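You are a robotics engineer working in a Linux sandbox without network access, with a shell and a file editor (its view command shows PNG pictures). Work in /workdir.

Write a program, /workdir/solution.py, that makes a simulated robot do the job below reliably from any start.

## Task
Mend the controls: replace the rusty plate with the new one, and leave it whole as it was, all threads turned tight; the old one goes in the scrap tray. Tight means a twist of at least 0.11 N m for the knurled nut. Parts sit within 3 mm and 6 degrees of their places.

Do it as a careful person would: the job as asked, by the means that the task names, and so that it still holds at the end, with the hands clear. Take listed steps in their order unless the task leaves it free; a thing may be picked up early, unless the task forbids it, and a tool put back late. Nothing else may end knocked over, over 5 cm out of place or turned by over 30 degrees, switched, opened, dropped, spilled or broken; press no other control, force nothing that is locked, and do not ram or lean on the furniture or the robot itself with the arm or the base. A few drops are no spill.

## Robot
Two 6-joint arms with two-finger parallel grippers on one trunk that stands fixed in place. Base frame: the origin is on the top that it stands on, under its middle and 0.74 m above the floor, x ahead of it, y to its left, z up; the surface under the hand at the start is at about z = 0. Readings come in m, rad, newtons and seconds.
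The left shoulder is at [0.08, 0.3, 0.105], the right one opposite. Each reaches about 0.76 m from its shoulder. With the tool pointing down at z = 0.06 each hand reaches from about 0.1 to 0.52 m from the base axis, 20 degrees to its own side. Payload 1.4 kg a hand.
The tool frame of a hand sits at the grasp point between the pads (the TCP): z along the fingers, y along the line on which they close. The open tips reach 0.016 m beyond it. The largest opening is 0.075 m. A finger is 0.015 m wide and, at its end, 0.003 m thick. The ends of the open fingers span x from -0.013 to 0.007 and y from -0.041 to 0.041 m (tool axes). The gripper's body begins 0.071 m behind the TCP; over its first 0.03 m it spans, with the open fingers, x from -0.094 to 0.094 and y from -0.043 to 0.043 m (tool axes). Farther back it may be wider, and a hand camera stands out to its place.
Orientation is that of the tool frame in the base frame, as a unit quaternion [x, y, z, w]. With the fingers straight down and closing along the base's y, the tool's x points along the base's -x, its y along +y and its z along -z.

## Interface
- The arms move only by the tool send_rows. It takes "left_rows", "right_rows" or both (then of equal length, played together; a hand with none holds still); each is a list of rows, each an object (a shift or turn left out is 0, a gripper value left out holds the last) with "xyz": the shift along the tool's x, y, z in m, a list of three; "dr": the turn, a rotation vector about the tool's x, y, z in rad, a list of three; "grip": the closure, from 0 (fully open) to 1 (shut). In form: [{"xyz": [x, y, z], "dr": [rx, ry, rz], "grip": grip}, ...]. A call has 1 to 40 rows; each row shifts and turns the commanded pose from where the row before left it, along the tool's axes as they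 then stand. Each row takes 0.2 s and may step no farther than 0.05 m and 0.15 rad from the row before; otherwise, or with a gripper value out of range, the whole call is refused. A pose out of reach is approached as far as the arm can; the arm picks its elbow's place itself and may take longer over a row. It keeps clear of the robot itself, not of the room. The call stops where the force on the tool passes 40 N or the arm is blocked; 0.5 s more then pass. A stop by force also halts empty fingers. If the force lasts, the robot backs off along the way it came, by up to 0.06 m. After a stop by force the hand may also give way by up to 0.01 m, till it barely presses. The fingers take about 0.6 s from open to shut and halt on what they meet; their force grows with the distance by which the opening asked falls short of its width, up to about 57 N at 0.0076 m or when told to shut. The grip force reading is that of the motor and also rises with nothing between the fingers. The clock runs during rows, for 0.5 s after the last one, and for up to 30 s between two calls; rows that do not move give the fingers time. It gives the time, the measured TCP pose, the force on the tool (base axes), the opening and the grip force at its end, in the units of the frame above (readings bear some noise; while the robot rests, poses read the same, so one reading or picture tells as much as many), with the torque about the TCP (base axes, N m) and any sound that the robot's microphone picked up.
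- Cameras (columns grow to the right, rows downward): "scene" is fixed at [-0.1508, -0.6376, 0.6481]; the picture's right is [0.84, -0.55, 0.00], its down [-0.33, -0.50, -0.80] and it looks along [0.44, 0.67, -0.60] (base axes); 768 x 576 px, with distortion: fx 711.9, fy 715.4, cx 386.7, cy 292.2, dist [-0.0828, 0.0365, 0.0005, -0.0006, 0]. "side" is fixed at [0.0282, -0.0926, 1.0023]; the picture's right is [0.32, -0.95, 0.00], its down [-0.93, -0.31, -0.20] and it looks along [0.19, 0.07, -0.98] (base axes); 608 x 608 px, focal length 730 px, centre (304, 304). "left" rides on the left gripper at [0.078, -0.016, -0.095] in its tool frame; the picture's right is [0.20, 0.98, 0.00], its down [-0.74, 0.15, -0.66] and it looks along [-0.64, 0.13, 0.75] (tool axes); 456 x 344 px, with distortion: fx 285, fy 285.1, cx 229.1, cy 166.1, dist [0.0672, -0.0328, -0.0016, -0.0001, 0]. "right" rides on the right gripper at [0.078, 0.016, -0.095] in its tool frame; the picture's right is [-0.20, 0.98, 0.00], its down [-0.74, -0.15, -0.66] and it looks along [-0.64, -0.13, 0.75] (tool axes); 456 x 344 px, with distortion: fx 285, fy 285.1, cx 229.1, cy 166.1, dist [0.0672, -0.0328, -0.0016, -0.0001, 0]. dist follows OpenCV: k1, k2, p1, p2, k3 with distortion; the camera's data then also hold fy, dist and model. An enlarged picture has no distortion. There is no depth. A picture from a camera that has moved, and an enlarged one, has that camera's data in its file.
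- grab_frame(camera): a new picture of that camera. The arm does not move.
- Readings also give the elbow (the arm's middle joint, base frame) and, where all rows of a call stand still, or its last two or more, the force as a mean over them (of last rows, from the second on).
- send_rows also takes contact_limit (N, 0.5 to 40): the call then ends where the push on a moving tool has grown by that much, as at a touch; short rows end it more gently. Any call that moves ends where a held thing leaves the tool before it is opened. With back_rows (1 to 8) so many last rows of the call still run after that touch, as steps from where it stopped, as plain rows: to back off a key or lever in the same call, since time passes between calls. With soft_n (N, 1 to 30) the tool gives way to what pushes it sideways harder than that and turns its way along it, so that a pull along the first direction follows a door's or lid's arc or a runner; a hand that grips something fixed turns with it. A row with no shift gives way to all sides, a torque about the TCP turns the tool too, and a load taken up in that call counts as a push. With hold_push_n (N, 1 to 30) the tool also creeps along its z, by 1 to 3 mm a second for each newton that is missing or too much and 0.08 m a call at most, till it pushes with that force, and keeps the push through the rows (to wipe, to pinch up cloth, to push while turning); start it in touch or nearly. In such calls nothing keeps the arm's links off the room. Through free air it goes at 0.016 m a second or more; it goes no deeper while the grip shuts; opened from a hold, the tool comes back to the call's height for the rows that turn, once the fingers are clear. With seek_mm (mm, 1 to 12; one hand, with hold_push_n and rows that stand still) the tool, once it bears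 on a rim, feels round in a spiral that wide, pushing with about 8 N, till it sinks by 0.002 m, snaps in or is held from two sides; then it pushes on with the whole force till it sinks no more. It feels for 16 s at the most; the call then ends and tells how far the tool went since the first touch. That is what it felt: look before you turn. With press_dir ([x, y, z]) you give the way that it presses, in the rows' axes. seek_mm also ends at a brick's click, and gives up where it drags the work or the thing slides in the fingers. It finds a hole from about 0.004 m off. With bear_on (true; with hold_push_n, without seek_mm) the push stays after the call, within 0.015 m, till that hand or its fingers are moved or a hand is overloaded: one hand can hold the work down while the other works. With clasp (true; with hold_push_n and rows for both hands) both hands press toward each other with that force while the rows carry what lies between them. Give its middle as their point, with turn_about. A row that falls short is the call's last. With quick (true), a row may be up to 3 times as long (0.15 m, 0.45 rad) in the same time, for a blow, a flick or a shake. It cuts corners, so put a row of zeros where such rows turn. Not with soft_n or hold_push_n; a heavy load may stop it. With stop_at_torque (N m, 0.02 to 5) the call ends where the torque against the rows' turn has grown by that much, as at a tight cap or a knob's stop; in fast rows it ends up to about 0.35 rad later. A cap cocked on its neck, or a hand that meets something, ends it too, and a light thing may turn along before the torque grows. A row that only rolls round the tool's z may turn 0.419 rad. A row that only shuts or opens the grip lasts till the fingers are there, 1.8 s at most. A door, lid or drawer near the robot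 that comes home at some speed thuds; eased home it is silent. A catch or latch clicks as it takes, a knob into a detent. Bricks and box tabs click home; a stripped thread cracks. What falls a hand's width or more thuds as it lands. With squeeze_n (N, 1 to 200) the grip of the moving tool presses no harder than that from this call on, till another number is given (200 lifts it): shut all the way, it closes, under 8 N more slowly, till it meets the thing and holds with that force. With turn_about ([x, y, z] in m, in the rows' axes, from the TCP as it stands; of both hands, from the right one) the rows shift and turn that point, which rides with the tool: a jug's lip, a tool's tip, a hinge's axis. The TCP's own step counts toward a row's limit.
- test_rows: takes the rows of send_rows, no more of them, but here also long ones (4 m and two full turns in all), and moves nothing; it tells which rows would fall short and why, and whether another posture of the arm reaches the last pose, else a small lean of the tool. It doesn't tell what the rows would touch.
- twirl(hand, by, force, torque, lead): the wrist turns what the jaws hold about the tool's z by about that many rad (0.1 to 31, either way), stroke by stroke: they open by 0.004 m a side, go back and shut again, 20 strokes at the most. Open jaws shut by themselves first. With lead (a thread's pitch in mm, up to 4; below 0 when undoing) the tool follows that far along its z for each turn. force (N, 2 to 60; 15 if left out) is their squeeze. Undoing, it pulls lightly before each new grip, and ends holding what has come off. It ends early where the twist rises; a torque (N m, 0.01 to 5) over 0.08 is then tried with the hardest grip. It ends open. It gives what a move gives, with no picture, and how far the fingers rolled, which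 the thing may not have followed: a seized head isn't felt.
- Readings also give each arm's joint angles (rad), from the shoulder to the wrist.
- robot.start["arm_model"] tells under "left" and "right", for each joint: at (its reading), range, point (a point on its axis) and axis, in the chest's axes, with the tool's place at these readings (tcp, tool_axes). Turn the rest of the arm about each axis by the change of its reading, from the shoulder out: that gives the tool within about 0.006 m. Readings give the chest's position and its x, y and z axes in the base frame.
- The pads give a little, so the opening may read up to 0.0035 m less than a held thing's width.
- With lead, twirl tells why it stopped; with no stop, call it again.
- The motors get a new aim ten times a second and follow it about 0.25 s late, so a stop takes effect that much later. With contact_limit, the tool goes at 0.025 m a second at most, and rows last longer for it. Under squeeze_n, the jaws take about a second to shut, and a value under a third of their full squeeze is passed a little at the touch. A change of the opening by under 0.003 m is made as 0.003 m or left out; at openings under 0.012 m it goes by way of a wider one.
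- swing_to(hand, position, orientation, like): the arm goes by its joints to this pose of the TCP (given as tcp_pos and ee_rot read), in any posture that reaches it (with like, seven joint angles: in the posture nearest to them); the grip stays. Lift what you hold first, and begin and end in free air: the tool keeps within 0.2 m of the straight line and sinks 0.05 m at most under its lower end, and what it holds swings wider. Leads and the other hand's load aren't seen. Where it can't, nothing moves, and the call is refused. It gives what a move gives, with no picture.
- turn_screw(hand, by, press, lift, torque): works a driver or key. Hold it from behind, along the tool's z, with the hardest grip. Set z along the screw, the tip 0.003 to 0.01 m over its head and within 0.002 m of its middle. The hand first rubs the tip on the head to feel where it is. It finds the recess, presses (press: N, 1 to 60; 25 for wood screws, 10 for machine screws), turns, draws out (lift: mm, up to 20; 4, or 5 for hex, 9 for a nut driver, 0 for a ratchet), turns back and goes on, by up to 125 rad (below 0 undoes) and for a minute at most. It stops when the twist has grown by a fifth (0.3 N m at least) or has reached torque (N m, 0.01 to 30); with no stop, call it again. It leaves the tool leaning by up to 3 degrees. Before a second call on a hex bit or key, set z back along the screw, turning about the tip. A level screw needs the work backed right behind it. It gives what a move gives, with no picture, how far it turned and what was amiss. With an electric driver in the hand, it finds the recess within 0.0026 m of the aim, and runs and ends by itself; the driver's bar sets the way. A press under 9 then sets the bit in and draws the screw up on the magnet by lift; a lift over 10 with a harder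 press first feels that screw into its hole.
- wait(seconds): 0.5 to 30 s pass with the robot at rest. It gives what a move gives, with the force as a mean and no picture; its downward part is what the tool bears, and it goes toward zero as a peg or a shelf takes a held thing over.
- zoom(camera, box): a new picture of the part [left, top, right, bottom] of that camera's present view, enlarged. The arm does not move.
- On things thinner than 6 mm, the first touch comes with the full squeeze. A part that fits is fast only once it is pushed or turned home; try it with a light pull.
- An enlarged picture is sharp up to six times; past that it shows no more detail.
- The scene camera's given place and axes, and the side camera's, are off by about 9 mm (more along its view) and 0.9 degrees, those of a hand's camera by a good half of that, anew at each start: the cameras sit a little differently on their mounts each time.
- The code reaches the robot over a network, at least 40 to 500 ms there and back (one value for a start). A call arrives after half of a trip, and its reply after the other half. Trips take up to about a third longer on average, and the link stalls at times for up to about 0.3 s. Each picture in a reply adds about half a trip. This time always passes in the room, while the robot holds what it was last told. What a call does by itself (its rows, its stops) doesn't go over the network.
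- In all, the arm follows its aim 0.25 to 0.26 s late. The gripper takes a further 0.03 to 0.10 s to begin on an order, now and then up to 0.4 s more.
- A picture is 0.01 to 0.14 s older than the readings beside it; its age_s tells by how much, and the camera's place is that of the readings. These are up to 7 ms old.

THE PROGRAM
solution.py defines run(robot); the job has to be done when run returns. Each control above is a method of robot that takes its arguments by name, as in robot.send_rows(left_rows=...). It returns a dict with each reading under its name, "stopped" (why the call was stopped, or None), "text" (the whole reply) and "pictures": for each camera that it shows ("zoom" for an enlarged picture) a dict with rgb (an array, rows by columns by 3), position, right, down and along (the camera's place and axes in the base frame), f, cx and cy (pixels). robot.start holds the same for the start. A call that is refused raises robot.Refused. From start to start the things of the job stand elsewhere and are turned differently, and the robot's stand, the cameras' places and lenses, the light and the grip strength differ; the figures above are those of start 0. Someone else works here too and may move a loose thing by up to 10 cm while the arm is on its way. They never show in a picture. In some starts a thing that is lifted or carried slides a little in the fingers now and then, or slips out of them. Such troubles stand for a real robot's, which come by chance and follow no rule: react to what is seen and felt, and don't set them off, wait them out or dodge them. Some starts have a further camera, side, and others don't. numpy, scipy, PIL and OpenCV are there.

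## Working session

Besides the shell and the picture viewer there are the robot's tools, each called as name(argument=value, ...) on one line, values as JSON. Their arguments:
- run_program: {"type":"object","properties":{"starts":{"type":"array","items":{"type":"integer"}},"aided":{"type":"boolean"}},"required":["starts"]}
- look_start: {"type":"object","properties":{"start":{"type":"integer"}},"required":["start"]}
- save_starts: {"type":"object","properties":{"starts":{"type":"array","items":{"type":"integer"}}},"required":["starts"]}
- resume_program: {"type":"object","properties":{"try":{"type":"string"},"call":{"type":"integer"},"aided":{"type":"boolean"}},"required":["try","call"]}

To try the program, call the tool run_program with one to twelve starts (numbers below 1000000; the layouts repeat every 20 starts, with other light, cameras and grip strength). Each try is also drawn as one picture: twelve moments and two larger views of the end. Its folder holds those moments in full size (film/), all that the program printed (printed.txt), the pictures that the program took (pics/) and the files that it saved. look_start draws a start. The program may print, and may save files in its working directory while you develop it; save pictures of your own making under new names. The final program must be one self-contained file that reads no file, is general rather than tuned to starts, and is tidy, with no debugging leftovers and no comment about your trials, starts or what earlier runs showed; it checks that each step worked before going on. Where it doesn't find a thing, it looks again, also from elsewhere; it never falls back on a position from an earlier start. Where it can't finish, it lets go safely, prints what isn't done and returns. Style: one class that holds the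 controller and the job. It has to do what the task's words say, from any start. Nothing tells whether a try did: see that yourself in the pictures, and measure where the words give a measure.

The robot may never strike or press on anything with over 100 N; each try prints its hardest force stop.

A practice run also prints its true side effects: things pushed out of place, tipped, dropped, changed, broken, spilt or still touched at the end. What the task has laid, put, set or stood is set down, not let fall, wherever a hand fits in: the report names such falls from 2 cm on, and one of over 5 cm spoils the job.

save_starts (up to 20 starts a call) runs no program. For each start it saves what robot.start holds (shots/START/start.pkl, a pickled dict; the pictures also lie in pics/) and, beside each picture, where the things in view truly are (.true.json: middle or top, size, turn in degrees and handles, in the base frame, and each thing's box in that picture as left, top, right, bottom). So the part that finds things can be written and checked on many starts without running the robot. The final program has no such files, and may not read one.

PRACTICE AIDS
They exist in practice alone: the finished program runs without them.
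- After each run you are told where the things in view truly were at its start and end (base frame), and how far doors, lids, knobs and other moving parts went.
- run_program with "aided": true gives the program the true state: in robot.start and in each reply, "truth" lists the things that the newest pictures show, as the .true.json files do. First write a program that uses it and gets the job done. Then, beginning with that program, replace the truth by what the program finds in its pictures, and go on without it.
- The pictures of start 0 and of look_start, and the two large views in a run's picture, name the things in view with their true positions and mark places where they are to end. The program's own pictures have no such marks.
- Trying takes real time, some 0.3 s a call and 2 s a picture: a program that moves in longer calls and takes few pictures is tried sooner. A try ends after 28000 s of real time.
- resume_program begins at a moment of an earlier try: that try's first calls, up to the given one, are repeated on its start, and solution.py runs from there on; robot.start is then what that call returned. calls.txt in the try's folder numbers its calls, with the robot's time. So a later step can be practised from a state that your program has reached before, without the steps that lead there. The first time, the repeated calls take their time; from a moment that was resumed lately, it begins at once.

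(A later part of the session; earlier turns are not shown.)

```bash
cd /workdir && ls && wc -l geo.py core.py job.py build.py dev.py && cat geo.py
```

```text
__pycache__
build.py
core.py
core0.py
core1.py
core_v1.py
core_v2.py
core_v3.py
core_v4.py
dev.py
drops.py
dropset.py
e1.py
e2.py
ed.py
fit1.pkl
fit2.pkl
geo.py
geo0.py
geo_v1.py
geo_v2.py
geo_v3.py
geo_v4.py
he.pkl
ident_an.py
job.py
job1.py
job_v1.py
job_v2.py
job_v3.py
job_v4.py
key.py
lib0.py
mont.py
nutyaw.py
ov.py
pics
reach_an.py
runs
shapefit.py
shots
solution.py
solution_log030.py
start0
summ.py
t.png
t1.py
t10.py
t11.py
t12.py
t13.py
t14.py
t15.py
t16.py
t17.py
t18.py
t19.py
t2.py
t20.py
t21.py
t22.py
t3.py
t4.py
t5.py
t6.py
t7.py
t8.py
t9.py
tw.py
v
vis0.py
wh.py
  523 geo.py
  401 core.py
  669 job.py
   52 build.py
  105 dev.py
 1750 total
"""Replace the rusty control plate: knobs and nuts off, plates swapped, nuts and knobs on again."""
from contextlib import suppress
from itertools import product
from types import SimpleNamespace

import cv2
import numpy as np
from scipy.spatial import ConvexHull
from scipy.spatial.transform import Rotation

MM = 0.001
SIDE = {"left": 1, "right": -1}
OTHER = {"left": "right", "right": "left"}
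JOINTS = [0, 1, 3, 4, 5, 6]      # the readings that belong to joints which move
SHOULDER = (0.06, 0.3)           # the upright axis of the left arm
ROLL = 1.95                      # how far the tool turns either way from facing away from the shoulder
TURNS = np.array([0, 1, -1, 2, -2, 3, -3, 4, -4, 5, -5]) * ROLL / 5
LEANS = np.linspace(-0.76, 0.76, 39)
TRIM = np.r_[[20 * MM] * 3, [0.12] * 3]    # how far a command may lead the soft arm to bring it home
OPEN = 75 * MM
TIP = 16 * MM                    # from the TCP to the ends of the fingers

# The jig's frame lies on the table under the middle post, with y along the row of posts.
POSTS = (48 * MM, 0.0, -48 * MM)
PLATE_SEAT = 42 * MM
NUT_SEAT = 44 * MM
KNOB_SEAT = 52 * MM
BUSH_TOP = 51 * MM
SHAFT_TOP = 63 * MM
TRAY_FLOOR = 4 * MM
PITCH = 0.75 * MM
THREAD = 4.7 * MM                # how far a nut rises from its seat till it is free
TIGHT = 0.14                     # N m, with a margin for what the motors misjudge
CELL = 1.5 * MM                  # the grid on which pictures are searched
CLEAR = 95 * MM                  # a TCP height at which fingers and their load pass over the jig


# ---------------------------------------------------------------- poses

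def pose(position=(0, 0, 0), rotation=(0, 0, 0)):
    """A 4x4 pose from a position and a rotation vector or matrix."""
    result = np.eye(4)
    rotation = np.asarray(rotation, float)
    result[:3, :3] = rotation if rotation.ndim == 2 else cv2.Rodrigues(rotation)[0]
    result[:3, 3] = position
    return result


def inverse(frame):
    return pose(-frame[:3, :3].T @ frame[:3, 3], frame[:3, :3].T)


def apply(frame, points):
    return np.asarray(points, float) @ frame[:3, :3].T + frame[:3, 3]


def twist(frame):
    """Position and rotation vector of a pose, as six numbers."""
    return np.r_[frame[:3, 3], Rotation.from_matrix(frame[:3, :3]).as_rotvec()]


def gap(start, end):
    """Shift and turn from one pose to another, in the axes that both are given in."""
    turn = Rotation.from_matrix(end[:3, :3] @ start[:3, :3].T).as_rotvec()
    return np.r_[end[:3, 3] - start[:3, 3], turn]


def lever(arm):
    """Takes a small shift and turn at one point to those at another, which lies arm away."""
    result = np.eye(6)
    result[:3, 3:] = np.cross(np.eye(3), arm).T
    return result


def heading(frame):
    """Turn about the vertical, read from the y axis, for an upright thing or a lowered tool."""
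    return float(np.arctan2(-frame[0, 1], frame[1, 1]))


def tilt(frame):
    return float(np.arccos(np.clip(frame[2, 2], -1, 1)))


def upright(position, yaw=0.0):
    return pose(position, (0, 0, yaw))


def pointing_down(position, yaw):
    return upright(position, yaw) @ pose(rotation=(0, np.pi, 0))


def raised(frame, height):
    return pose((0, 0, height)) @ frame


def wrap(angle, period=2 * np.pi):
    return (angle + period / 2) % period - period / 2


# ---------------------------------------------------------------- shapes
# A solid is the convex hull of its vertices, grown by a radius. Its channel names the picture
# channel that is higher inside its outline than outside; without one it only hides other solids.

def solid(vertices, channel=None, radius=0.0):
    return SimpleNamespace(vertices=np.asarray(vertices, float), channel=channel, radius=radius)


def block(size_x, size_y, foot, top, channel=None, radius=0.0):
    x, y = size_x / 2 - radius, size_y / 2 - radius
    corners = [(i * x, j * y, z) for i in (-1, 1) for j in (-1, 1) for z in (foot + radius, top - radius)]
    return solid(corners, channel, radius)


def turned(profile, channel=None, centres=((0, 0),)):
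    """A round solid from (radius, height) pairs in mm; with more centres, the hull of all."""
    angle = np.linspace(0, 2 * np.pi, 32, endpoint=False)
    rings = [np.c_[x + r * np.cos(angle), y + r * np.sin(angle), np.full(32, z)]
             for x, y in centres for r, z in profile]
    return solid(np.concatenate(rings) * MM, channel)


def placed(shape, frame, tracked=True):
    return solid(apply(frame, shape.vertices), shape.channel if tracked else None, shape.radius)


def fingertips(width):
    tip = np.array([(6.6, 2.95, 14.9), (6.6, 2, 16), (-4.1, 2.95, 16), (6.2, -0.1, 15.4), (-4.1, -0.1, 15.4),
                    (6.5, -0.1, -2), (-20.1, -0.1, -2), (6.5, 6.05, -2)]) * MM
    return [solid((tip + (0, width / 2, 0)) * (1, side, 1), "dark") for side in (-1, 1)]


def gripper(width):
    root = np.array([(x, y, z) for z, near, far, thick in ((-1, 7, -20, 6.5), (-68, 16, -60, 24))
                     for x in (near, far) for y in (0, thick)]) * MM
    roots = [solid((root + (0, width / 2, 0)) * (1, side, 1)) for side in (-1, 1)]
    return fingertips(width) + roots + [block(44 * MM, 90 * MM, -100 * MM, -71 * MM)]


def hand_points(width, opening):
    """Points on the fingers, from an opening down to a width, and a little ahead of the gripper's body."""
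    levels = np.array([16, 12, 7, 2, -4, -12, -22, -33, -45, -56])
    near, far, thick = (np.interp(levels, (-56, -45, -2, 16), sizes)
                        for sizes in ((15, 13, 7, 6.6), (-94, -60, -20, -4.1), (24, 19, 6, 3)))
    x, y = np.linspace(near, far, 12), np.linspace(width / 2 / MM + 2, opening / 2 / MM + thick, 3)
    fingers = np.stack(np.broadcast_arrays(x[:, None], np.r_[y, -y][None], levels), -1).reshape(-1, 3)
    body = list(product(np.linspace(-94, 94, 25), np.linspace(-43, 43, 11), [-62]))
    return np.r_[fingers, body] * MM


def relief(solids):
    """A function that gives the height of some solids, or of the table, under each of some points."""
    hulls = [(ConvexHull(shape.vertices[:, :2]).equations, shape.radius + 1.5 * MM,
              shape.vertices[:, 2].max() + shape.radius) for shape in solids]
    return lambda points: np.max([top * ((points[:, :2] @ sides[:, :2].T + sides[:, 2]).max(1) < margin)
                                  for sides, margin, top in hulls], 0)


JIG_BASE = block(90.2 * MM, 200 * MM, 1.6 * MM, 13 * MM, "dark", 1.4 * MM)
JIG_BLOCK = block(63.6 * MM, 159.5 * MM, 13 * MM, 26.2 * MM, "warm", 0.5 * MM)
JIG_WIRING = placed(block(16 * MM, 116 * MM, 28 * MM, 40 * MM), pose((21 * MM, 0, 0)))
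POT = turned([(12, 26), (12, 42)])
BUSH = turned([(4.7, 44), (4.7, 51)], "brass")
SHAFT = turned([(3, 51), (3, 62), (2, 63)])
PLATE = turned([(16.7, 0), (16.7, 2)], "any", [(0, -63), (0, 63)])
NUT = turned([(7.9, 0), (7.9, 6)], "brass")
KNOB = turned([(9.2, 0), (9.2, 14.5), (8.5, 16.3), (6.5, 17.8), (3.5, 18.7), (0.5, 19)], "black")
BORE = turned([(3, 0)], "dark")
TRAY = turned([(6, 0), (11, 28)], "red", list(product((-39, 39), (-94, 94))))
TRAY_WALLS = [placed(block(size_x * MM, size_y * MM, 0, 28 * MM), pose((side * x * MM, side * y * MM, 0)))
              for size_x, size_y, x, y in ((8, 210, 46, 0), (100, 8, 0, 101)) for side in (-1, 1)]


def holes(part, frame):
    """What shows of a part's holes, given its pose in the camera; of a plate's, near rims above and far ones below."""
    eye = inverse(frame)[:3, 3]
    if "plate" in part.kind:
        ring = turned([(5.3, 0)]).vertices[:, :2]
        return [solid(np.c_[ring + (0, y), 2 * MM * (ring @ (eye[:2] - (0, y)) > 0)], "any") for y in POSTS]
    return [BORE] if part.kind == "knob" and eye[2] < -0.25 * np.linalg.norm(eye) else []


# How each kind of part is taken, in mm and N: the openings at which it is held, the opening to come down with,
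# how far the tips go past its middle, by how much they may be stopped short of that, and the squeeze.
# Round parts also have the tilts, in degrees, at which they come to rest.
KINDS = {"knob": dict(shape=KNOB, widths=(16.5, 20.5), opening=38, depth=8, give=6, squeeze=45, tilts=(0, 90, 141, 180)),
         "nut": dict(shape=NUT, widths=(13, 16.7), opening=30, depth=3, give=2, squeeze=35, tilts=(0, 45, 90)),
         "new plate": dict(shape=PLATE, widths=(29, 36), opening=52, depth=6, give=5.5, squeeze=35),
         "rusty plate": dict(shape=PLATE, widths=(29, 36), opening=52, depth=6, give=5.5, squeeze=35),
         "tray": dict(shape=TRAY)}


def make_part(kind, post=None, fitted=False):
    """A part is fitted to the jig, or held with a grip, or loose at a frame, which is a guess unless it was seen.

    The spin of a round part is how far it is turned in that frame or grip from the way in which it was fitted.
    """
    part = SimpleNamespace(kind=kind, post=post, fitted=fitted, frame=None, seen=False, grip=None, spin=0.0,
                           **KINDS[kind])
    for name in KINDS[kind].keys() & {"widths", "opening", "depth", "give"}:
        setattr(part, name, np.multiply(KINDS[kind][name], MM))
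    part.size = np.ptp(part.shape.vertices, axis=0)
    part.middle = part.size * (0, 0, 0.5)
    part.round = "tilts" in KINDS[kind]
    return part


def flipped(part, frame):
    """The pose of a part that is turned over about its middle."""
    return frame @ pose(part.middle, (0, np.pi, 0)) @ pose(-part.middle)


def resting_poses(part):
    """The ways in which a round part can lie, each with its middle at the origin."""
    return [upright((0, 0, 0), np.radians(azimuth)) @ pose(rotation=(0, np.radians(angle), 0)) @ pose(-part.middle)
            for angle in part.tilts for azimuth in (range(0, 360, 10) if angle % 180 else [0])]


# ---------------------------------------------------------------- pictures

def table_colour(colour):
    """The colour that most of a picture has, dark things left out."""
    pixels = colour[::4, ::4].reshape(-1, 3) + 1
    pixels = pixels[pixels.mean(1) > 0.5 * np.percentile(pixels.mean(1), 70)]
    common = np.median(pixels, 0)
    for _ in range(4):
        ratio = np.log(pixels / common)
        odd = np.ptp(ratio, axis=1) + np.abs(ratio.mean(1)) / 5
        common = np.median(pixels[odd <= np.median(odd)], 0)
    return common


def make_view(picture, white=None):
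    """An undistorted picture with the colour channels in which outlines are sought; the grey table serves as white."""
    rgb, focal = picture["rgb"], picture["f"]
    centre = np.array([picture["cx"], picture["cy"]]) - 0.5
    if "dist" in picture:
        ideal = np.array([[focal, 0, centre[0]], [0, focal, centre[1]], [0, 0, 1]])
        actual = ideal.copy()
        actual[1, 1] = picture["fy"]
        maps = cv2.initUndistortRectifyMap(actual, np.array(picture["dist"], float), None, ideal,
                                           rgb.shape[1::-1], cv2.CV_32FC1)
        rgb = cv2.remap(rgb, *maps, cv2.INTER_CUBIC, borderMode=cv2.BORDER_REPLICATE)
    colour = rgb.astype(np.float32)
    if white is None:
        white = table_colour(colour)
    red, green, blue = np.moveaxis(colour / white, 2, 0)
    third = (red + green + blue) / 3 + 0.05
    channels = {"light": np.log(third), "warm": (red - blue) / third,
                "brass": (green - blue) / third, "red": (red - green) / third}
    channels["dark"] = -channels["light"]
    channels["cool"] = -channels["warm"]
    channels["pale"] = -channels["red"]
    channels["black"] = channels["dark"] / 2 + channels["cool"]
    channels["any"] = np.dstack([channels["light"], channels["warm"], channels["red"]])
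    axes = np.stack([picture["right"], picture["down"], picture["along"]], 1)
    return SimpleNamespace(rgb=rgb, colour=colour, focal=focal, centre=centre, white=white, channels=channels,
                           size=np.array(rgb.shape[1::-1]), hidden=np.zeros(rgb.shape[:2], np.uint8),
                           camera=pose(picture["position"], Rotation.from_matrix(axes).as_matrix()))


def project(view, points):
    return points[..., :2] / points[..., 2:] * view.focal + view.centre


def inside(view, pixels, margin=4):
    return ((pixels > margin) & (pixels < view.size - 1 - margin)).all(-1)


def sample(image, pixels):
    flat = pixels.reshape(-1, *pixels.shape[-2:]).astype(np.float32)
    values = cv2.remap(image, flat[..., 0], flat[..., 1], cv2.INTER_LINEAR, borderMode=cv2.BORDER_REPLICATE)
    return values.reshape(pixels.shape[:-1] + image.shape[2:])


def paint(view, mask, shape, frame, margin):
    """Mark the pixels that a solid covers, given its pose in the camera, and a margin in m."""
    points = apply(frame, shape.vertices)
    if points[:, 2].max() < 0.01:
        return
    points[:, 2] = np.maximum(points[:, 2], 0.004)
    pixels = np.clip(project(view, points), -8000, 8000).astype(np.float32)
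    hull = cv2.convexHull(pixels).round().astype(np.int32)
    border = (margin + shape.radius) * view.focal / max(points[:, 2].max(), 0.1)
    cv2.fillConvexPoly(mask, hull, 1)
    cv2.polylines(mask, [hull], True, 1, int(2 * border + 1))


def outline(view, shape, frame, step):
    """Points along a solid's outline, in the camera's frame, and their outward normals in the picture."""
    points = apply(frame, shape.vertices)
    if points[:, 2].min() < 0.01:
        return np.zeros((0, 3)), np.zeros((0, 2))
    pixels = project(view, points)
    first = cv2.convexHull(pixels.astype(np.float32), returnPoints=False)[:, 0]
    second = np.roll(first, -1)
    sides = pixels[second] - pixels[first]
    lengths = np.linalg.norm(sides, axis=1)
    run = np.r_[0, np.cumsum(lengths)]
    stations = np.arange(step / 2, run[-1], step)
    side = np.searchsorted(run, stations) - 1
    share = ((stations - run[side]) / lengths[side])[:, None]
    start, end = points[first[side]], points[second[side]]
    share = share * start[:, 2:] / (share * start[:, 2:] + (1 - share) * end[:, 2:])
    found = start + share * (end - start)
    normals = np.c_[sides[side, 1], -sides[side, 0]] / lengths[side, None]
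    outward = np.c_[normals, -(normals * found[:, :2]).sum(1) / found[:, 2]]
    return found + shape.radius * outward / np.linalg.norm(outward, axis=1)[:, None], normals


def visible_outlines(view, solids, frame, step, clip=True):
    """(channel, points, normals) of each tracked solid, where no solid before it in the list hides it."""
    mask = view.hidden.copy() if clip else np.zeros_like(view.hidden)
    result = []
    for shape in solids:
        if shape.channel:
            points, normals = outline(view, shape, frame, step)
            pixels = project(view, points)
            shown = inside(view, pixels)
            keep = shown.copy() if clip else np.ones(len(points), bool)
            columns, rows = pixels[shown].round().astype(int).T
            keep[shown] = mask[rows, columns] == 0
            if keep.any():
                result.append((shape.channel, points[keep], normals[keep]))
        paint(view, mask, shape, frame, 0.8 * MM)
    return result


def find_edges(view, channel, pixels, normals, reach):
    """How far outward from each pixel the channel falls most steeply, and a weight for that edge."""
    steps = np.arange(-reach - 3.5, reach + 3.51, 0.5)
    lines = pixels[:, None] + steps[None, :, None] * normals[:, None]
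    along = np.c_[-normals[:, 1], normals[:, 0]][:, None]
    taps = np.arange(-6, 7, dtype=np.float32)
    kernel = -taps * np.exp(-taps ** 2 / 8)

    def fall_of(image):
        profile = sum(sample(image, lines + k * along) for k in (-1.5, 0, 1.5)) / 3
        return cv2.filter2D(profile, -1, kernel[None] / kernel[:6].sum())[:, 4:-4]

    steps, row = steps[4:-4], np.arange(len(pixels))
    fall = fall_of(view.channels[channel])
    if channel == "any":
        fall = np.linalg.norm(fall, axis=2)
    best = np.argmax((fall * np.exp(-0.5 * (steps / reach) ** 2))[:, 1:-1], 1) + 1
    strength = fall[row, best]
    # The channels are ratios, which shift a blurred edge; the plain colours place it truly.
    colours = fall_of(view.colour)
    fall = (colours * colours[row, best][:, None]).sum(2)
    for _ in range(3):
        climb = (fall[row, best + 1] > fall[row, best]) * 1 - (fall[row, best - 1] > fall[row, best])
        best = np.clip(best + climb, 1, len(steps) - 2)
    before, peak, after = fall[row, best - 1], fall[row, best], fall[row, best + 1]
    offset = np.clip(0.5 * (before - after) / np.minimum(before - 2 * peak + after, -1e-9), -1, 1)
    weight = np.clip((strength - 0.05) / 0.15, 0, 1) * (peak >= np.maximum(before, after))
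    return steps[best] + 0.5 * offset, weight


def sweep(view, frames, outlines, shifts, blur=2.0, least=0.0):
    """Shift each of a thing's poses in the camera to where it suits best; gives the scores and the new poses.

    Each outline point in view counts with the contrast across it, less the least that is expected.
    """
    smooth, scores, shifted = {}, [], []
    clear = (view.hidden == 0).astype(np.float32)
    for frame in frames:
        score, count = np.zeros(len(shifts)), 1
        for channel, points, normals in outlines(frame, 4 * blur, False):
            if channel not in smooth:
                smooth[channel] = cv2.GaussianBlur(view.channels[channel], (0, 0), blur)
            pixels = project(view, points[None] + shifts[:, None])
            fall = (sample(smooth[channel], pixels - 2 * blur * normals)
                    - sample(smooth[channel], pixels + 2 * blur * normals))
            if channel == "any":
                fall = np.linalg.norm(fall, axis=2)
            score += ((np.clip(fall, -0.3, 0.5) - least) * inside(view, pixels) * sample(clear, pixels)).sum(1)
            count += len(points)
        scores.append(score.max() / count)
        shifted.append(pose(shifts[score.argmax()]) @ frame)
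    return np.array(scores), shifted


def best_of(scores, frames):
    return frames[int(np.argmax(scores))]


def grid(span, step, heights=(0.0,)):
    line = np.arange(-span, span + step / 2, step)
    return np.stack(np.meshgrid(line, line, heights), -1).reshape(-1, 3)


def fit(view, frame, outlines, spread, reaches, prior=None, step=4.0):
    """Refine a thing's pose in the camera till its outlines lie on the picture's edges.

    spread gives how far the pose may stray from the prior: three shifts and three turns in the
    thing's own frame. The result tells the share of outline points that found their edge, their
    number, and the information that they hold about those six values.
    """
    prior = frame if prior is None else prior
    stiffness = np.diag(1 / np.square(spread))
    for reach in reaches:
        groups = outlines(frame, step, True)
        if not groups:
            return SimpleNamespace(frame=frame, share=0.0, count=0, information=np.zeros((6, 6)))
        edges = [find_edges(view, channel, project(view, points), normals, reach)
                 for channel, points, normals in groups]
        offsets, weights = (np.concatenate(part) for part in zip(*edges))
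        points, normals = (np.concatenate(part) for part in list(zip(*groups))[1:])
        rough = max(1.0, 0.25 * MM * view.focal / np.median(points[:, 2]))
        pull = np.c_[normals, -(normals * points[:, :2]).sum(1) / points[:, 2]] * view.focal / points[:, 2:]
        pull = pull @ frame[:3, :3]
        jacobian = np.c_[pull, np.cross(apply(inverse(frame), points), pull)]
        strayed = twist(inverse(prior) @ frame)
        change = np.zeros(6)
        for round_ in range(6):
            scale = max(0.6 * rough, reach / 3 * 0.7 ** round_)
            robust = weights / (1 + ((offsets - jacobian @ change) / scale) ** 2) ** 2 / rough ** 2
            information = jacobian.T @ (robust[:, None] * jacobian)
            change = np.linalg.solve(information + stiffness, jacobian.T @ (robust * offsets) - stiffness @ strayed)
        good = (np.abs(offsets - jacobian @ change) < 1.2 * rough) & (weights > 0.3)
        frame = frame @ pose(change[:3], change[3:])
    return SimpleNamespace(frame=frame, share=good.mean(), count=int(good.sum()), information=information)


def outlines_of(view, solids):
    return lambda frame, step, clip: visible_outlines(view, solids, frame, step, clip)


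def outlines_for(view, part, lying=np.eye(4)):
    """The outlines of a part, which has the pose lying in the frame that they are asked for."""
    return lambda frame, step, clip: visible_outlines(view, holes(part, frame @ lying) + [part.shape],
                                                      frame @ lying, step, clip)


def patches(view, mask, height):
    """Patches of a pixel mask as rectangles on the level plane at a height, the largest first."""
    mask = cv2.morphologyEx((mask & (view.hidden == 0)).astype(np.uint8), cv2.MORPH_OPEN, np.ones((2, 2)))
    mask = cv2.morphologyEx(mask, cv2.MORPH_CLOSE, np.ones((5, 5)))
    result = []
    for contour in cv2.findContours(mask, cv2.RETR_EXTERNAL, cv2.CHAIN_APPROX_NONE)[0]:
        pixels = contour[:, 0]
        rays = np.c_[(pixels - view.centre) / view.focal, np.ones(len(pixels))] @ view.camera[:3, :3].T
        if len(pixels) < 12 or rays[:, 2].max() > -0.15:
            continue
        eye = view.camera[:3, 3]
        flat = (eye + rays * ((height - eye[2]) / rays[:, 2:]))[:, :2].astype(np.float32)
        middle, sides, angle = cv2.minAreaRect(flat)
        yaw = np.radians(angle) + (np.pi / 2 if sides[0] > sides[1] else 0)
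        result.append(SimpleNamespace(middle=np.array(middle), length=max(sides), yaw=wrap(yaw, np.pi),
                                      area=cv2.contourArea(flat)))
    return sorted(result, key=lambda patch: -patch.area)


def coloured(view, kind):
    """The pixels whose colour, against that of the table, is that of the jig's block or of the tray."""
    light, warm, brass, red = (cv2.GaussianBlur(view.channels[name], (0, 0), 1.0)
                               for name in ("light", "warm", "brass", "red"))
    if kind == "jig":
        return (warm > 0.25) & (red > 0.15) & (red < 0.8) & (red > 0.9 * brass) & (light < 0.1)
    return (red > 0.6) & (brass < 0.2 * red)


def is_rusty(view, frame):
    """Whether the plate at a pose in the camera is of the colour of rust."""
    pixels = project(view, apply(frame, list(product(np.arange(-12, 13, 4) * MM, np.arange(-68, 69, 4) * MM, [2 * MM]))))
    shown = inside(view, pixels) & (sample(view.hidden, pixels[None])[0] == 0)
    return np.median(sample(view.channels["red"], pixels[None])[0][shown]) > 0.19


def from_above(view, channel, height):
    """A channel laid out on the level plane at a height: the grid's points, its values, and where they show."""
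    eye, along = view.camera[:3, 3], view.camera[:3, 2]
    points = (eye + along * (height - eye[2]) / along[2] + grid(120 * CELL, CELL)).reshape(241, 241, 3)
    seen = apply(inverse(view.camera), points)
    pixels = project(view, seen)
    shown = inside(view, pixels) & (seen[..., 2] > 0.02) & (sample(view.hidden, pixels) == 0)
    values = sample(cv2.GaussianBlur(view.channels[channel], (0, 0), 0.8), pixels)
    return points, values, cv2.erode(shown.astype(np.float32), np.ones((3, 3)))


def round_guesses(view, part):
    """Where a view has spots of a round part's size and colour: their strengths, and points on their rays."""
    points, values, shown = from_above(view, part.shape.channel, part.middle[2])
    radius = part.size[0] / 2 / CELL
    core, fine = (cv2.GaussianBlur(values * shown, (0, 0), share * radius)
                  / (cv2.GaussianBlur(shown, (0, 0), share * radius) + 1e-6) for share in (0.5, 0.3))
    steps = [np.round(2 * radius * np.array([np.cos(angle), np.sin(angle)])).astype(int)
             for angle in np.linspace(0, 2 * np.pi, 12, endpoint=False)]
    falls = np.sort([np.clip(core - np.roll(fine, step, (0, 1)), -0.2, 0.5) * np.roll(shown, step, (0, 1))
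                     for step in steps], 0)
    score = cv2.GaussianBlur((falls[:7].mean(0) + falls.mean(0)) / 2 * shown, (0, 0), 1.5)
    peaks = (score == cv2.dilate(score, np.ones((9, 9)))) & (score > 0.1)
    return score[peaks], points[peaks]


def plate_guesses(view):
    """Level poses at which the edges in a view run as those of a plate would, the best first."""
    places, fields = [], []
    for height in np.array([2, 12, 22, 32, 45, 64]) * MM:
        points, values, shown = from_above(view, "any", height)
        field = (((cv2.Scharr(values, -1, 1, 0) + 1j * cv2.Scharr(values, -1, 0, 1)) / 32) ** 2).sum(2)
        places.append(points.reshape(-1, 3) - (0, 0, 2 * MM))
        fields.append(np.fft.fft2(field / (np.abs(field) + 0.04 ** 2) * shown, (320, 320)))
    cells = np.fft.fftfreq(320, 1 / 320) * CELL
    guesses = []
    for yaw, narrowed in product(np.radians(np.arange(0, 180, 5)), (1, 0.75)):
        local = (cells[None] + 1j * cells[:, None]) * np.exp(-1j * yaw)
        local = local.real / narrowed + 1j * local.imag
        rims = [(local - 1j * np.clip(local.imag, -63 * MM, 63 * MM), 16.7 * MM)]
        rims += [(local - 1j * y, 5.3 * MM) for y in POSTS]
        pattern = np.zeros((320, 320), complex)
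        for arm, radius in rims:
            near = np.abs(np.abs(arm) - radius) < 3 * CELL
            pattern[near] += np.exp(2j * (np.angle(arm[near]) + yaw) - 0.5 * ((np.abs(arm[near]) - radius) / CELL) ** 2)
        spectrum = np.fft.fft2(pattern).conj() / np.abs(pattern).sum()
        for points, field in zip(places, fields):
            score = np.fft.ifft2(field * spectrum).real[:241, :241].ravel()
            guesses.append((score.max(), upright(points[score.argmax()], yaw)))
    kept = []
    for _, frame in sorted(guesses, key=lambda guess: -guess[0]):
        if all(np.linalg.norm(frame[:3, 3] - other[:3, 3]) > 0.025 or abs(frame[:3, 1] @ other[:3, 0]) > 0.3
               for other in kept):
            kept.append(frame)
    return kept[:8]
```

```bash
cd /workdir && cat core.py
```

```text
class Unfinished(Exception):
    """A step could not be done."""


class Slipped(Exception):
    """The held thing has left the fingers."""


class Mender:
    """Controls both arms and does the job."""

    def __init__(self, robot):
        self.robot = robot
        self.state = dict(robot.start)
        self.model = robot.start["arm_model"]
        self.aim = {hand: self.reading(hand) for hand in SIDE}
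        self.trim = {hand: np.zeros(6) for hand in SIDE}
        self.lens = {hand: make_view(robot.start["pictures"][hand]) for hand in SIDE}
        self.mount = {hand: inverse(self.reading(hand)) @ self.lens[hand].camera for hand in SIDE}
        self.white = dict.fromkeys(SIDE)
        # What the readings get wrong: six joint angles, then a shift and a turn of the arm's foot.
        spread = np.r_[np.radians([1, 1.5, 1.5, 4, 3, 3]), 0.02, 0.02, 0.006, np.radians([0.6, 0.6, 0.6])]
        self.errors = {hand: np.zeros(12) for hand in SIDE}
        self.doubt = {hand: np.diag(spread ** 2) for hand in SIDE}
        self.slack = {hand: np.eye(4) for hand in SIDE}
        self.sightings = dict.fromkeys(SIDE, 0)
        self.hand = None
        self.held = None
        self.jig = None
        self.knobs = [make_part("knob", post, True) for post in range(3)]
        self.nuts = [make_part("nut", post, True) for post in range(3)]
        self.rusty, self.new, self.tray = make_part("rusty plate", 1, True), make_part("new plate", 1), make_part("tray")
        self.friction = [0.0] * 3
        self.snaps = 0

    # ------------------------------------------------------------ where the working hand is

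    def reading(self, hand=None):
        hand = hand or self.hand
        return pose(self.state[hand + "_tcp_pos"], Rotation.from_quat(self.state[hand + "_ee_rot"]).as_matrix())

    def angles(self):
        return np.array(self.state[self.hand + "_joint angles"])[JOINTS]

    def width(self):
        return self.state[self.hand + "_width"]

    def chain(self, angles):
        """The TCP pose at these joint angles, and how it moves with each joint."""
        model = self.model[self.hand]
        frame, pivots, axes = pose(self.robot.start["chest position"]), [], []
        for joint, angle in zip(JOINTS, angles):
            point, axis = np.array(model["point"][joint]), np.array(model["axis"][joint])
            axis = axis / np.linalg.norm(axis)
            pivots.append(apply(frame, point))
            axes.append(frame[:3, :3] @ axis)
            frame = frame @ pose(point, axis * (angle - model["at"][joint])) @ pose(-point)
        frame = frame @ pose(model["tcp"], Rotation.from_matrix(np.transpose(model["tool_axes"])).as_matrix())
        return frame, np.c_[np.cross(axes, frame[:3, 3] - pivots), axes].T

    def modelled(self, angles):
        errors = self.errors[self.hand]
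        frame, jacobian = self.chain(angles + errors[:6])
        return self.slack[self.hand] @ pose(errors[6:9], errors[9:]) @ frame, jacobian

    def tool(self):
        """The best estimate of where the tool truly is."""
        angles = self.angles()
        return self.modelled(angles)[0] @ inverse(self.chain(angles)[0]) @ self.reading()

    def learn(self, found):
        """Update the arm's errors from the jig's pose in a picture (a Kalman step).

        What the lasting errors do not explain is put down to play in the joints, and kept as slack.
        """
        hand = self.hand
        seen = self.jig @ inverse(found.frame) @ inverse(self.mount[hand])
        spin = np.kron(np.eye(2), self.jig[:3, :3])
        carry = lever(seen[:3, 3] - self.jig[:3, 3]) @ spin
        blur = carry @ np.linalg.inv(found.information / 4 + 100 * np.eye(6)) @ carry.T
        play = np.diag(np.r_[[0.7 * MM] * 3, np.radians([0.25] * 3)] ** 2)
        doubt = self.doubt[hand] + np.diag(np.r_[[1e-4] * 6, 2e-4, 2e-4, 5e-5, 0, 0, 4e-4] ** 2)
        before = self.errors[hand].copy()
        self.slack[hand] = np.eye(4)
        for _ in range(3):
            frame = self.tool()
            jacobian = np.c_[self.modelled(self.angles())[1], lever(frame[:3, 3])]
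            gain = doubt @ jacobian.T @ np.linalg.inv(jacobian @ doubt @ jacobian.T + play + blur)
            self.errors[hand] = before + gain @ (gap(frame, seen) + jacobian @ (self.errors[hand] - before))
        self.doubt[hand] = (np.eye(12) - gain @ jacobian) @ doubt
        frame = self.tool()
        rest = play @ np.linalg.solve(play + blur, gap(frame, seen))
        self.slack[hand] = pose(frame[:3, 3] + rest[:3], rest[3:]) @ pose(-frame[:3, 3])
        self.sightings[hand] += 1

    def solve(self, target, angles=None):
        """Joint angles for a true tool pose, and what remains; at a joint's end the tool leans."""
        low, high = np.array(self.model[self.hand]["range"])[JOINTS].T + [[0.015], [-0.015]]
        weights = np.r_[1, 1, 1, 0.02, 0.02, 0.02]
        angles = self.angles() if angles is None else angles
        for _ in range(40):
            frame, jacobian = self.modelled(angles)
            miss = gap(frame, target)
            free = np.ones(6, bool)
            for _ in range(2):
                step = np.zeros(6)
                step[free] = np.linalg.lstsq(weights[:, None] * jacobian[:, free], weights * miss, rcond=None)[0]
                free &= ~(((angles >= high) & (step > 0)) | ((angles <= low) & (step < 0)))
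            if np.abs(step).max() < 2e-5:
                break
            angles = np.clip(angles + step * min(1, 0.3 / np.abs(step).max()), low, high)
        return angles, miss

    def reaches(self, target, lean=0.005):
        """Whether the arm gets to a pose, with the fingers and the camera clear of its own foot."""
        angles, miss = self.solve(target, self.solve(self.facing(target[:3, 3]))[0])
        tip, camera = apply(self.chain(angles)[0], [(0, 0, 0), (0.094, 0, -0.09)]) - (*self.shoulder(), 0)
        cramped = np.hypot(*tip[:2]) < 0.125 or (np.hypot(*camera[:2]) < 0.075 and camera[2] < 0.18)
        return np.linalg.norm(miss[:3]) < MM and np.linalg.norm(miss[3:]) < lean and not cramped

    def shoulder(self):
        return np.array([SHOULDER[0], SHOULDER[1] * SIDE[self.hand]])

    def facing(self, point, turn=0.0):
        """The tool pointing down at a point, turned from the way in which the arm reaches farthest."""
        away = np.asarray(point[:2]) - self.shoulder()
        return pointing_down(point, np.arctan2(away[1], away[0]) + turn)

    def turn_of(self, frame):
        return wrap(heading(frame) - heading(self.facing(frame[:3, 3])))

    # ------------------------------------------------------------ moving

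    def call(self, control, **arguments):
        reply = getattr(self.robot, control)(**arguments)
        self.state.update({key: value for key, value in reply.items() if key != "pictures"})
        self.snaps += "snap" in reply["text"]
        return reply

    def send(self, rows, **options):
        """Play some rows; tells whether they ran to their end."""
        reply = self.call("send_rows", **{self.hand + "_rows": rows}, **options)
        cut_short = reply["stopped"] or "out of reach" in reply["text"]
        if cut_short:
            self.aim[self.hand], self.trim[self.hand] = self.reading(), np.zeros(6)
        if self.held and not self.holding(self.held):
            self.leave()
            raise Slipped
        return not cut_short

    def holding(self, part):
        return part.widths[0] < self.width() < part.widths[1]

    def leave(self):
        """Take the held part to be loose from now on, about where the fingers had it."""
        if self.held:
            self.held.frame, self.held = self.tool() @ self.held.grip, None

    def rows_through(self, targets, step, turn_step):
        """Rows that go on from the last aim in straight lines through true tool poses, each with the aim after it."""
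        start, trim, angles = self.aim[self.hand], self.trim[self.hand], self.angles()
        anchor = inverse(self.chain(angles)[0]) @ self.reading()
        for target in targets:
            angles = self.solve(target, angles)[0]
            end = self.chain(angles)[0] @ anchor
            end = pose(end[:3, 3] + trim[:3], trim[3:]) @ pose(rotation=end[:3, :3])
            shift, turn = np.split(twist(inverse(start) @ end), 2)
            count = int(max(1, np.ceil(np.linalg.norm(shift) / step), np.ceil(np.linalg.norm(turn) / turn_step)))
            for index in range(count):
                axes = pose(rotation=turn * index / count)[:3, :3]
                yield ({"xyz": (axes.T @ shift / count).tolist(), "dr": (turn / count).tolist()},
                       start @ pose(shift * (index + 1) / count, turn * (index + 1) / count))
            start = end

    def move(self, *targets, step=0.025, turn_step=0.13, opening=None, **options):
        """Go through some poses, setting the fingers first if asked; tells whether nothing cut that short."""
        rows = [] if opening is None else [({"grip": 1 - opening / OPEN}, self.aim[self.hand])]
        rows += self.rows_through(targets, step, turn_step)
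        for first in range(0, len(rows), 40):
            batch, aims = zip(*rows[first:first + 40])
            self.aim[self.hand] = aims[-1]
            if not self.send(list(batch), **options):
                return False
        return True

    def near(self, target, across, height, angle=0.02):
        rest = gap(self.tool(), target)
        return np.linalg.norm(rest[:2]) < across and abs(rest[2]) < height and np.linalg.norm(rest[3:]) < angle

    def settle(self, target, across=MM, height=MM, angle=0.02, tries=6):
        """Nudge the soft arm till its readings put the tool on the target, or as near as it reaches."""
        target = self.modelled(self.solve(target)[0])[0]
        for _ in range(tries):
            if self.near(target, across, height, angle):
                return True
            self.trim[self.hand] = np.clip(gap(self.reading(), self.aim[self.hand]), -TRIM, TRIM)
            self.move(target)
        return self.near(target, across, height, angle)

    def route(self, target, height=CLEAR):
        """The poses on the way to a target, at a height that clears the work."""
        start, end = (raised(frame, max(0, height - frame[2, 3])) for frame in (self.tool(), target))
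        stops = [start] if self.tool()[2, 3] < height else []
        if abs(self.turn_of(end) - self.turn_of(start)) > 1.5:
            stops.append(self.facing((start[:3, 3] + end[:3, 3]) / 2, (self.turn_of(start) + self.turn_of(end)) / 2))
        return stops + [end] + ([target] if target[2, 3] < height else [])

    def travel(self, target, height=CLEAR):
        """Go to a pose by its route; of the trim only that against sag is kept."""
        self.trim[self.hand] = np.clip(self.trim[self.hand], 0, (0, 0, 0.01, 0, 0, 0))
        return self.move(*self.route(target, height))

    def keeps_clear(self, target):
        """Ask the robot whether the arm stays off its own body on the route to a pose, and a little beyond it."""
        inward = np.r_[self.shoulder() - target[:2, 3], 0]
        beyond = pose(8 * MM * (inward / np.linalg.norm(inward) - (0, 0, 1))) @ target
        rows = [row for row, _ in self.rows_through(self.route(target) + [beyond], 1, 2)]
        return "body" not in self.robot.test_rows(**{self.hand + "_rows": rows})["text"]

    def rest(self):
        self.travel(pointing_down((0.24, 0.37 * SIDE[self.hand], 0.14), 0), 0.12)

    def use(self, hand):
        """Make a hand the working one, with the other out of its way."""
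        if hand != self.hand and self.hand:
            self.rest()
        self.hand = hand
        if self.jig is not None and self.sightings[hand] < 3:
            self.calibrate_arm()

    def use_nearer(self, point):
        self.use("left" if point[1] > 0 else "right")

    def open_to(self, width):
        self.leave()
        self.send([{"grip": 1 - width / OPEN}])

    # ------------------------------------------------------------ looking

    def look(self, point=None, span=None, past_load=True):
        """A picture from the hand; with a point, enlarged to span m around it."""
        hand = self.hand
        to_camera = inverse(self.mount[hand])
        if point is None:
            picture = self.robot.grab_frame(camera=hand)["pictures"][hand]
        else:
            lens, seen = self.lens[hand], apply(to_camera @ inverse(self.tool()), point)
            half = np.clip(span / 2 * lens.focal / seen[2], 38, lens.size[0] / 2) * lens.size / lens.size[0]
            middle = np.clip(project(lens, seen), half, lens.size - half)
            box = [int(round(value)) for value in np.r_[middle - half, middle + half]]
            picture = self.robot.zoom(camera=hand, box=box)["pictures"]["zoom"]
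        view = make_view(picture, self.white[hand])
        if point is None and self.white[hand] is None:
            self.white[hand] = view.white
        view.camera = self.tool() @ self.mount[hand]
        for shape in gripper(self.width()):
            paint(view, view.hidden, shape, to_camera, 1.2 * MM)
        if self.held and past_load:
            paint(view, view.hidden, self.held.shape, to_camera @ self.held.grip, 3 * MM)
        return view

    def calibrate_camera(self):
        """Find how the camera sits on its mount from where the open fingertips show."""
        hand = self.hand
        for attempt in range(4):
            self.open_to(OPEN)
            self.travel(pointing_down((0.28 - 0.03 * attempt, (0.32 + 0.03 * attempt) * SIDE[hand], 0.14), 0))
            self.look()
            view, width = self.look(apply(self.tool(), (0, 0, 8 * MM)), 0.125), self.width()
            view.hidden[:] = 0

            def outlines(frame, step, clip):
                groups = visible_outlines(view, fingertips(width), frame, step, clip)
                ends = [apply(inverse(frame), points)[:, 2] > MM for _, points, _ in groups]
                return [(name, points[end], normals[end]) for (name, points, normals), end in zip(groups, ends)
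                        if end.any()]

            nominal = inverse(self.mount[hand])
            shifts = grid(12 * MM, 0.8 * MM, np.arange(-18, 19, 3) * MM)
            found = fit(view, best_of(*sweep(view, [nominal], outlines, shifts, 1.5)), outlines,
                        [0.02] * 3 + [0.006] * 3, (6, 4, 3, 2, 2), nominal, 2)
            self.note("tips", view, found, outlines)
            if found.share > 0.85 and found.count > 120:
                self.mount[hand] = inverse(found.frame)
                return
        raise Unfinished(f"the {hand} camera does not show the fingertips")

    def jig_solids(self):
        """The jig with what is on it now, the highest things first."""
        solids = []
        for y, knob, nut in zip(POSTS, self.knobs, self.nuts):
            solids.append(placed(KNOB, pose((0, y, KNOB_SEAT))) if knob.fitted else placed(SHAFT, pose((0, y, 0))))
            solids.append(placed(NUT, pose((0, y, NUT_SEAT)), not knob.fitted) if nut.fitted
                          else placed(BUSH, pose((0, y, 0))))
        if self.rusty.fitted or self.new.fitted:
            solids.append(placed(PLATE, pose((0, 0, PLATE_SEAT)), False))
        solids += [placed(POT, pose((0, y, 0))) for y in POSTS]
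        return solids + [JIG_WIRING, JIG_BLOCK, JIG_BASE]

    def fit_jig(self, view, expected, span):
        """The jig's fit in a view, sought within span m of where it is expected; None if not there."""
        outlines = outlines_of(view, self.jig_solids())
        if span:
            frames = [expected @ upright((0, 0, 0), yaw) for yaw in np.radians([-8, -4, 0, 4, 8])]
            start = best_of(*sweep(view, frames, outlines, grid(span, 3 * MM) @ expected[:3, :3].T))
            found = fit(view, start, outlines, [0.02] * 3 + [0.1] * 3, (12, 10, 8, 6, 4, 3, 2, 2))
        else:
            found = fit(view, expected, outlines, [3 * MM] * 3 + [0.008] * 3, (7, 5, 3, 2, 2))
        self.note("jig", view, found, outlines)
        return found if found.share > 0.75 and found.count > 50 else None

    def sight(self):
        """Measure the tool's pose against the jig."""
        view = self.look()
        expected = inverse(view.camera) @ self.jig
        for span in (0, 0.015) if self.sightings[self.hand] else (0.045,):
            found = self.fit_jig(view, expected, span)
            if found:
                self.learn(found)
                return True
        return False

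    def note(self, *details):
        pass

    def over_jig(self, place, yaw=0.0):
        """A pose from which the hand's camera has the jig in plain view."""
        return pointing_down(apply(upright((place[0], place[1], 0.135), yaw), (-0.02, 0, 0)), yaw)

    def jig_patches(self, view):
        near_tray = cv2.dilate(coloured(view, "tray").astype(np.uint8), np.ones((9, 9))) > 0
        found = patches(view, coloured(view, "jig") & ~near_tray, 35 * MM)
        return [patch for patch in found if patch.area > 6e-4 and 0.1 < patch.middle[0] < 0.42]

    def find_jig(self):
        """Survey the table, then look closely at what may be the jig."""
        for hand, x, y, yaw in (("left", 0.26, 0.24, 1.5), ("right", 0.26, 0.24, 1.5), ("left", 0.2, 0.16, 1.2),
                                ("right", 0.2, 0.16, 1.2), ("left", 0.31, 0.2, 1.8), ("right", 0.31, 0.2, 1.8)):
            if self.held and hand != self.hand:
                continue
            self.use(hand)
            self.travel(pointing_down((x, y * SIDE[hand], 0.15), -yaw * SIDE[hand]))
            for patch in self.jig_patches(self.look())[:2]:
                if patch.middle[1] * SIDE[hand] > -0.04 and self.examine_jig(patch.middle):
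                    return
        raise Unfinished("the jig was not found")

    def examine_jig(self, place):
        for _ in range(3):
            self.travel(self.over_jig(place))
            view = self.look()
            seen = self.jig_patches(view)
            if not seen:
                return False
            place = seen[0].middle
            expected = inverse(view.camera) @ upright((*place, 0), seen[0].yaw)
            found = self.fit_jig(view, expected, 0.03) if seen[0].length > 0.14 else None
            if found:
                world = view.camera @ found.frame
                self.jig = upright((world[0, 3], world[1, 3], 0), heading(world))
                self.learn(found)
                return True
        return False

    def calibrate_arm(self):
        """See the jig from several postures, which tells the errors of the arm's readings."""
        side = SIDE[self.hand]
        for y, yaw, height in ((0.03, 0, 0.135), (0.05, -0.7, 0.12), (0.06, -1.4, 0.11), (0.02, -0.8, 0.105)):
            target = self.over_jig(apply(self.jig, (0, y * side, 0)), heading(self.jig) + yaw * side)
            self.travel(raised(target, height - target[2, 3]))
            self.sight()
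        if self.sightings[self.hand] < 3:
            raise Unfinished(f"the {self.hand} camera does not show the jig")

    def hover(self, target):
        """Go to a pose over the jig, given as a function, and make sure that the jig is still there."""
        self.travel(target())
        if not self.sight():
            self.travel(self.over_jig(self.jig[:3, 3]))
            if not self.sight():
                self.find_jig()
            self.travel(target())
            self.sight()

    def approach(self, target, above=25 * MM):
        """Come down to a pose at the jig, given as a function, and check it in pictures."""
        self.hover(lambda: raised(target(), above))
        self.settle(raised(target(), above), 2 * MM, 3 * MM)
        self.move(target(), step=0.008)
        self.sight()
        self.settle(target())

    def on_jig(self, post, height):
        return apply(self.jig, (0, POSTS[post], height))

    def seat(self, part):
        """The pose that a part has when it is fitted."""
        height = {"knob": KNOB_SEAT, "nut": NUT_SEAT}.get(part.kind, PLATE_SEAT)
        return upright(self.on_jig(part.post, height), heading(self.jig))
```

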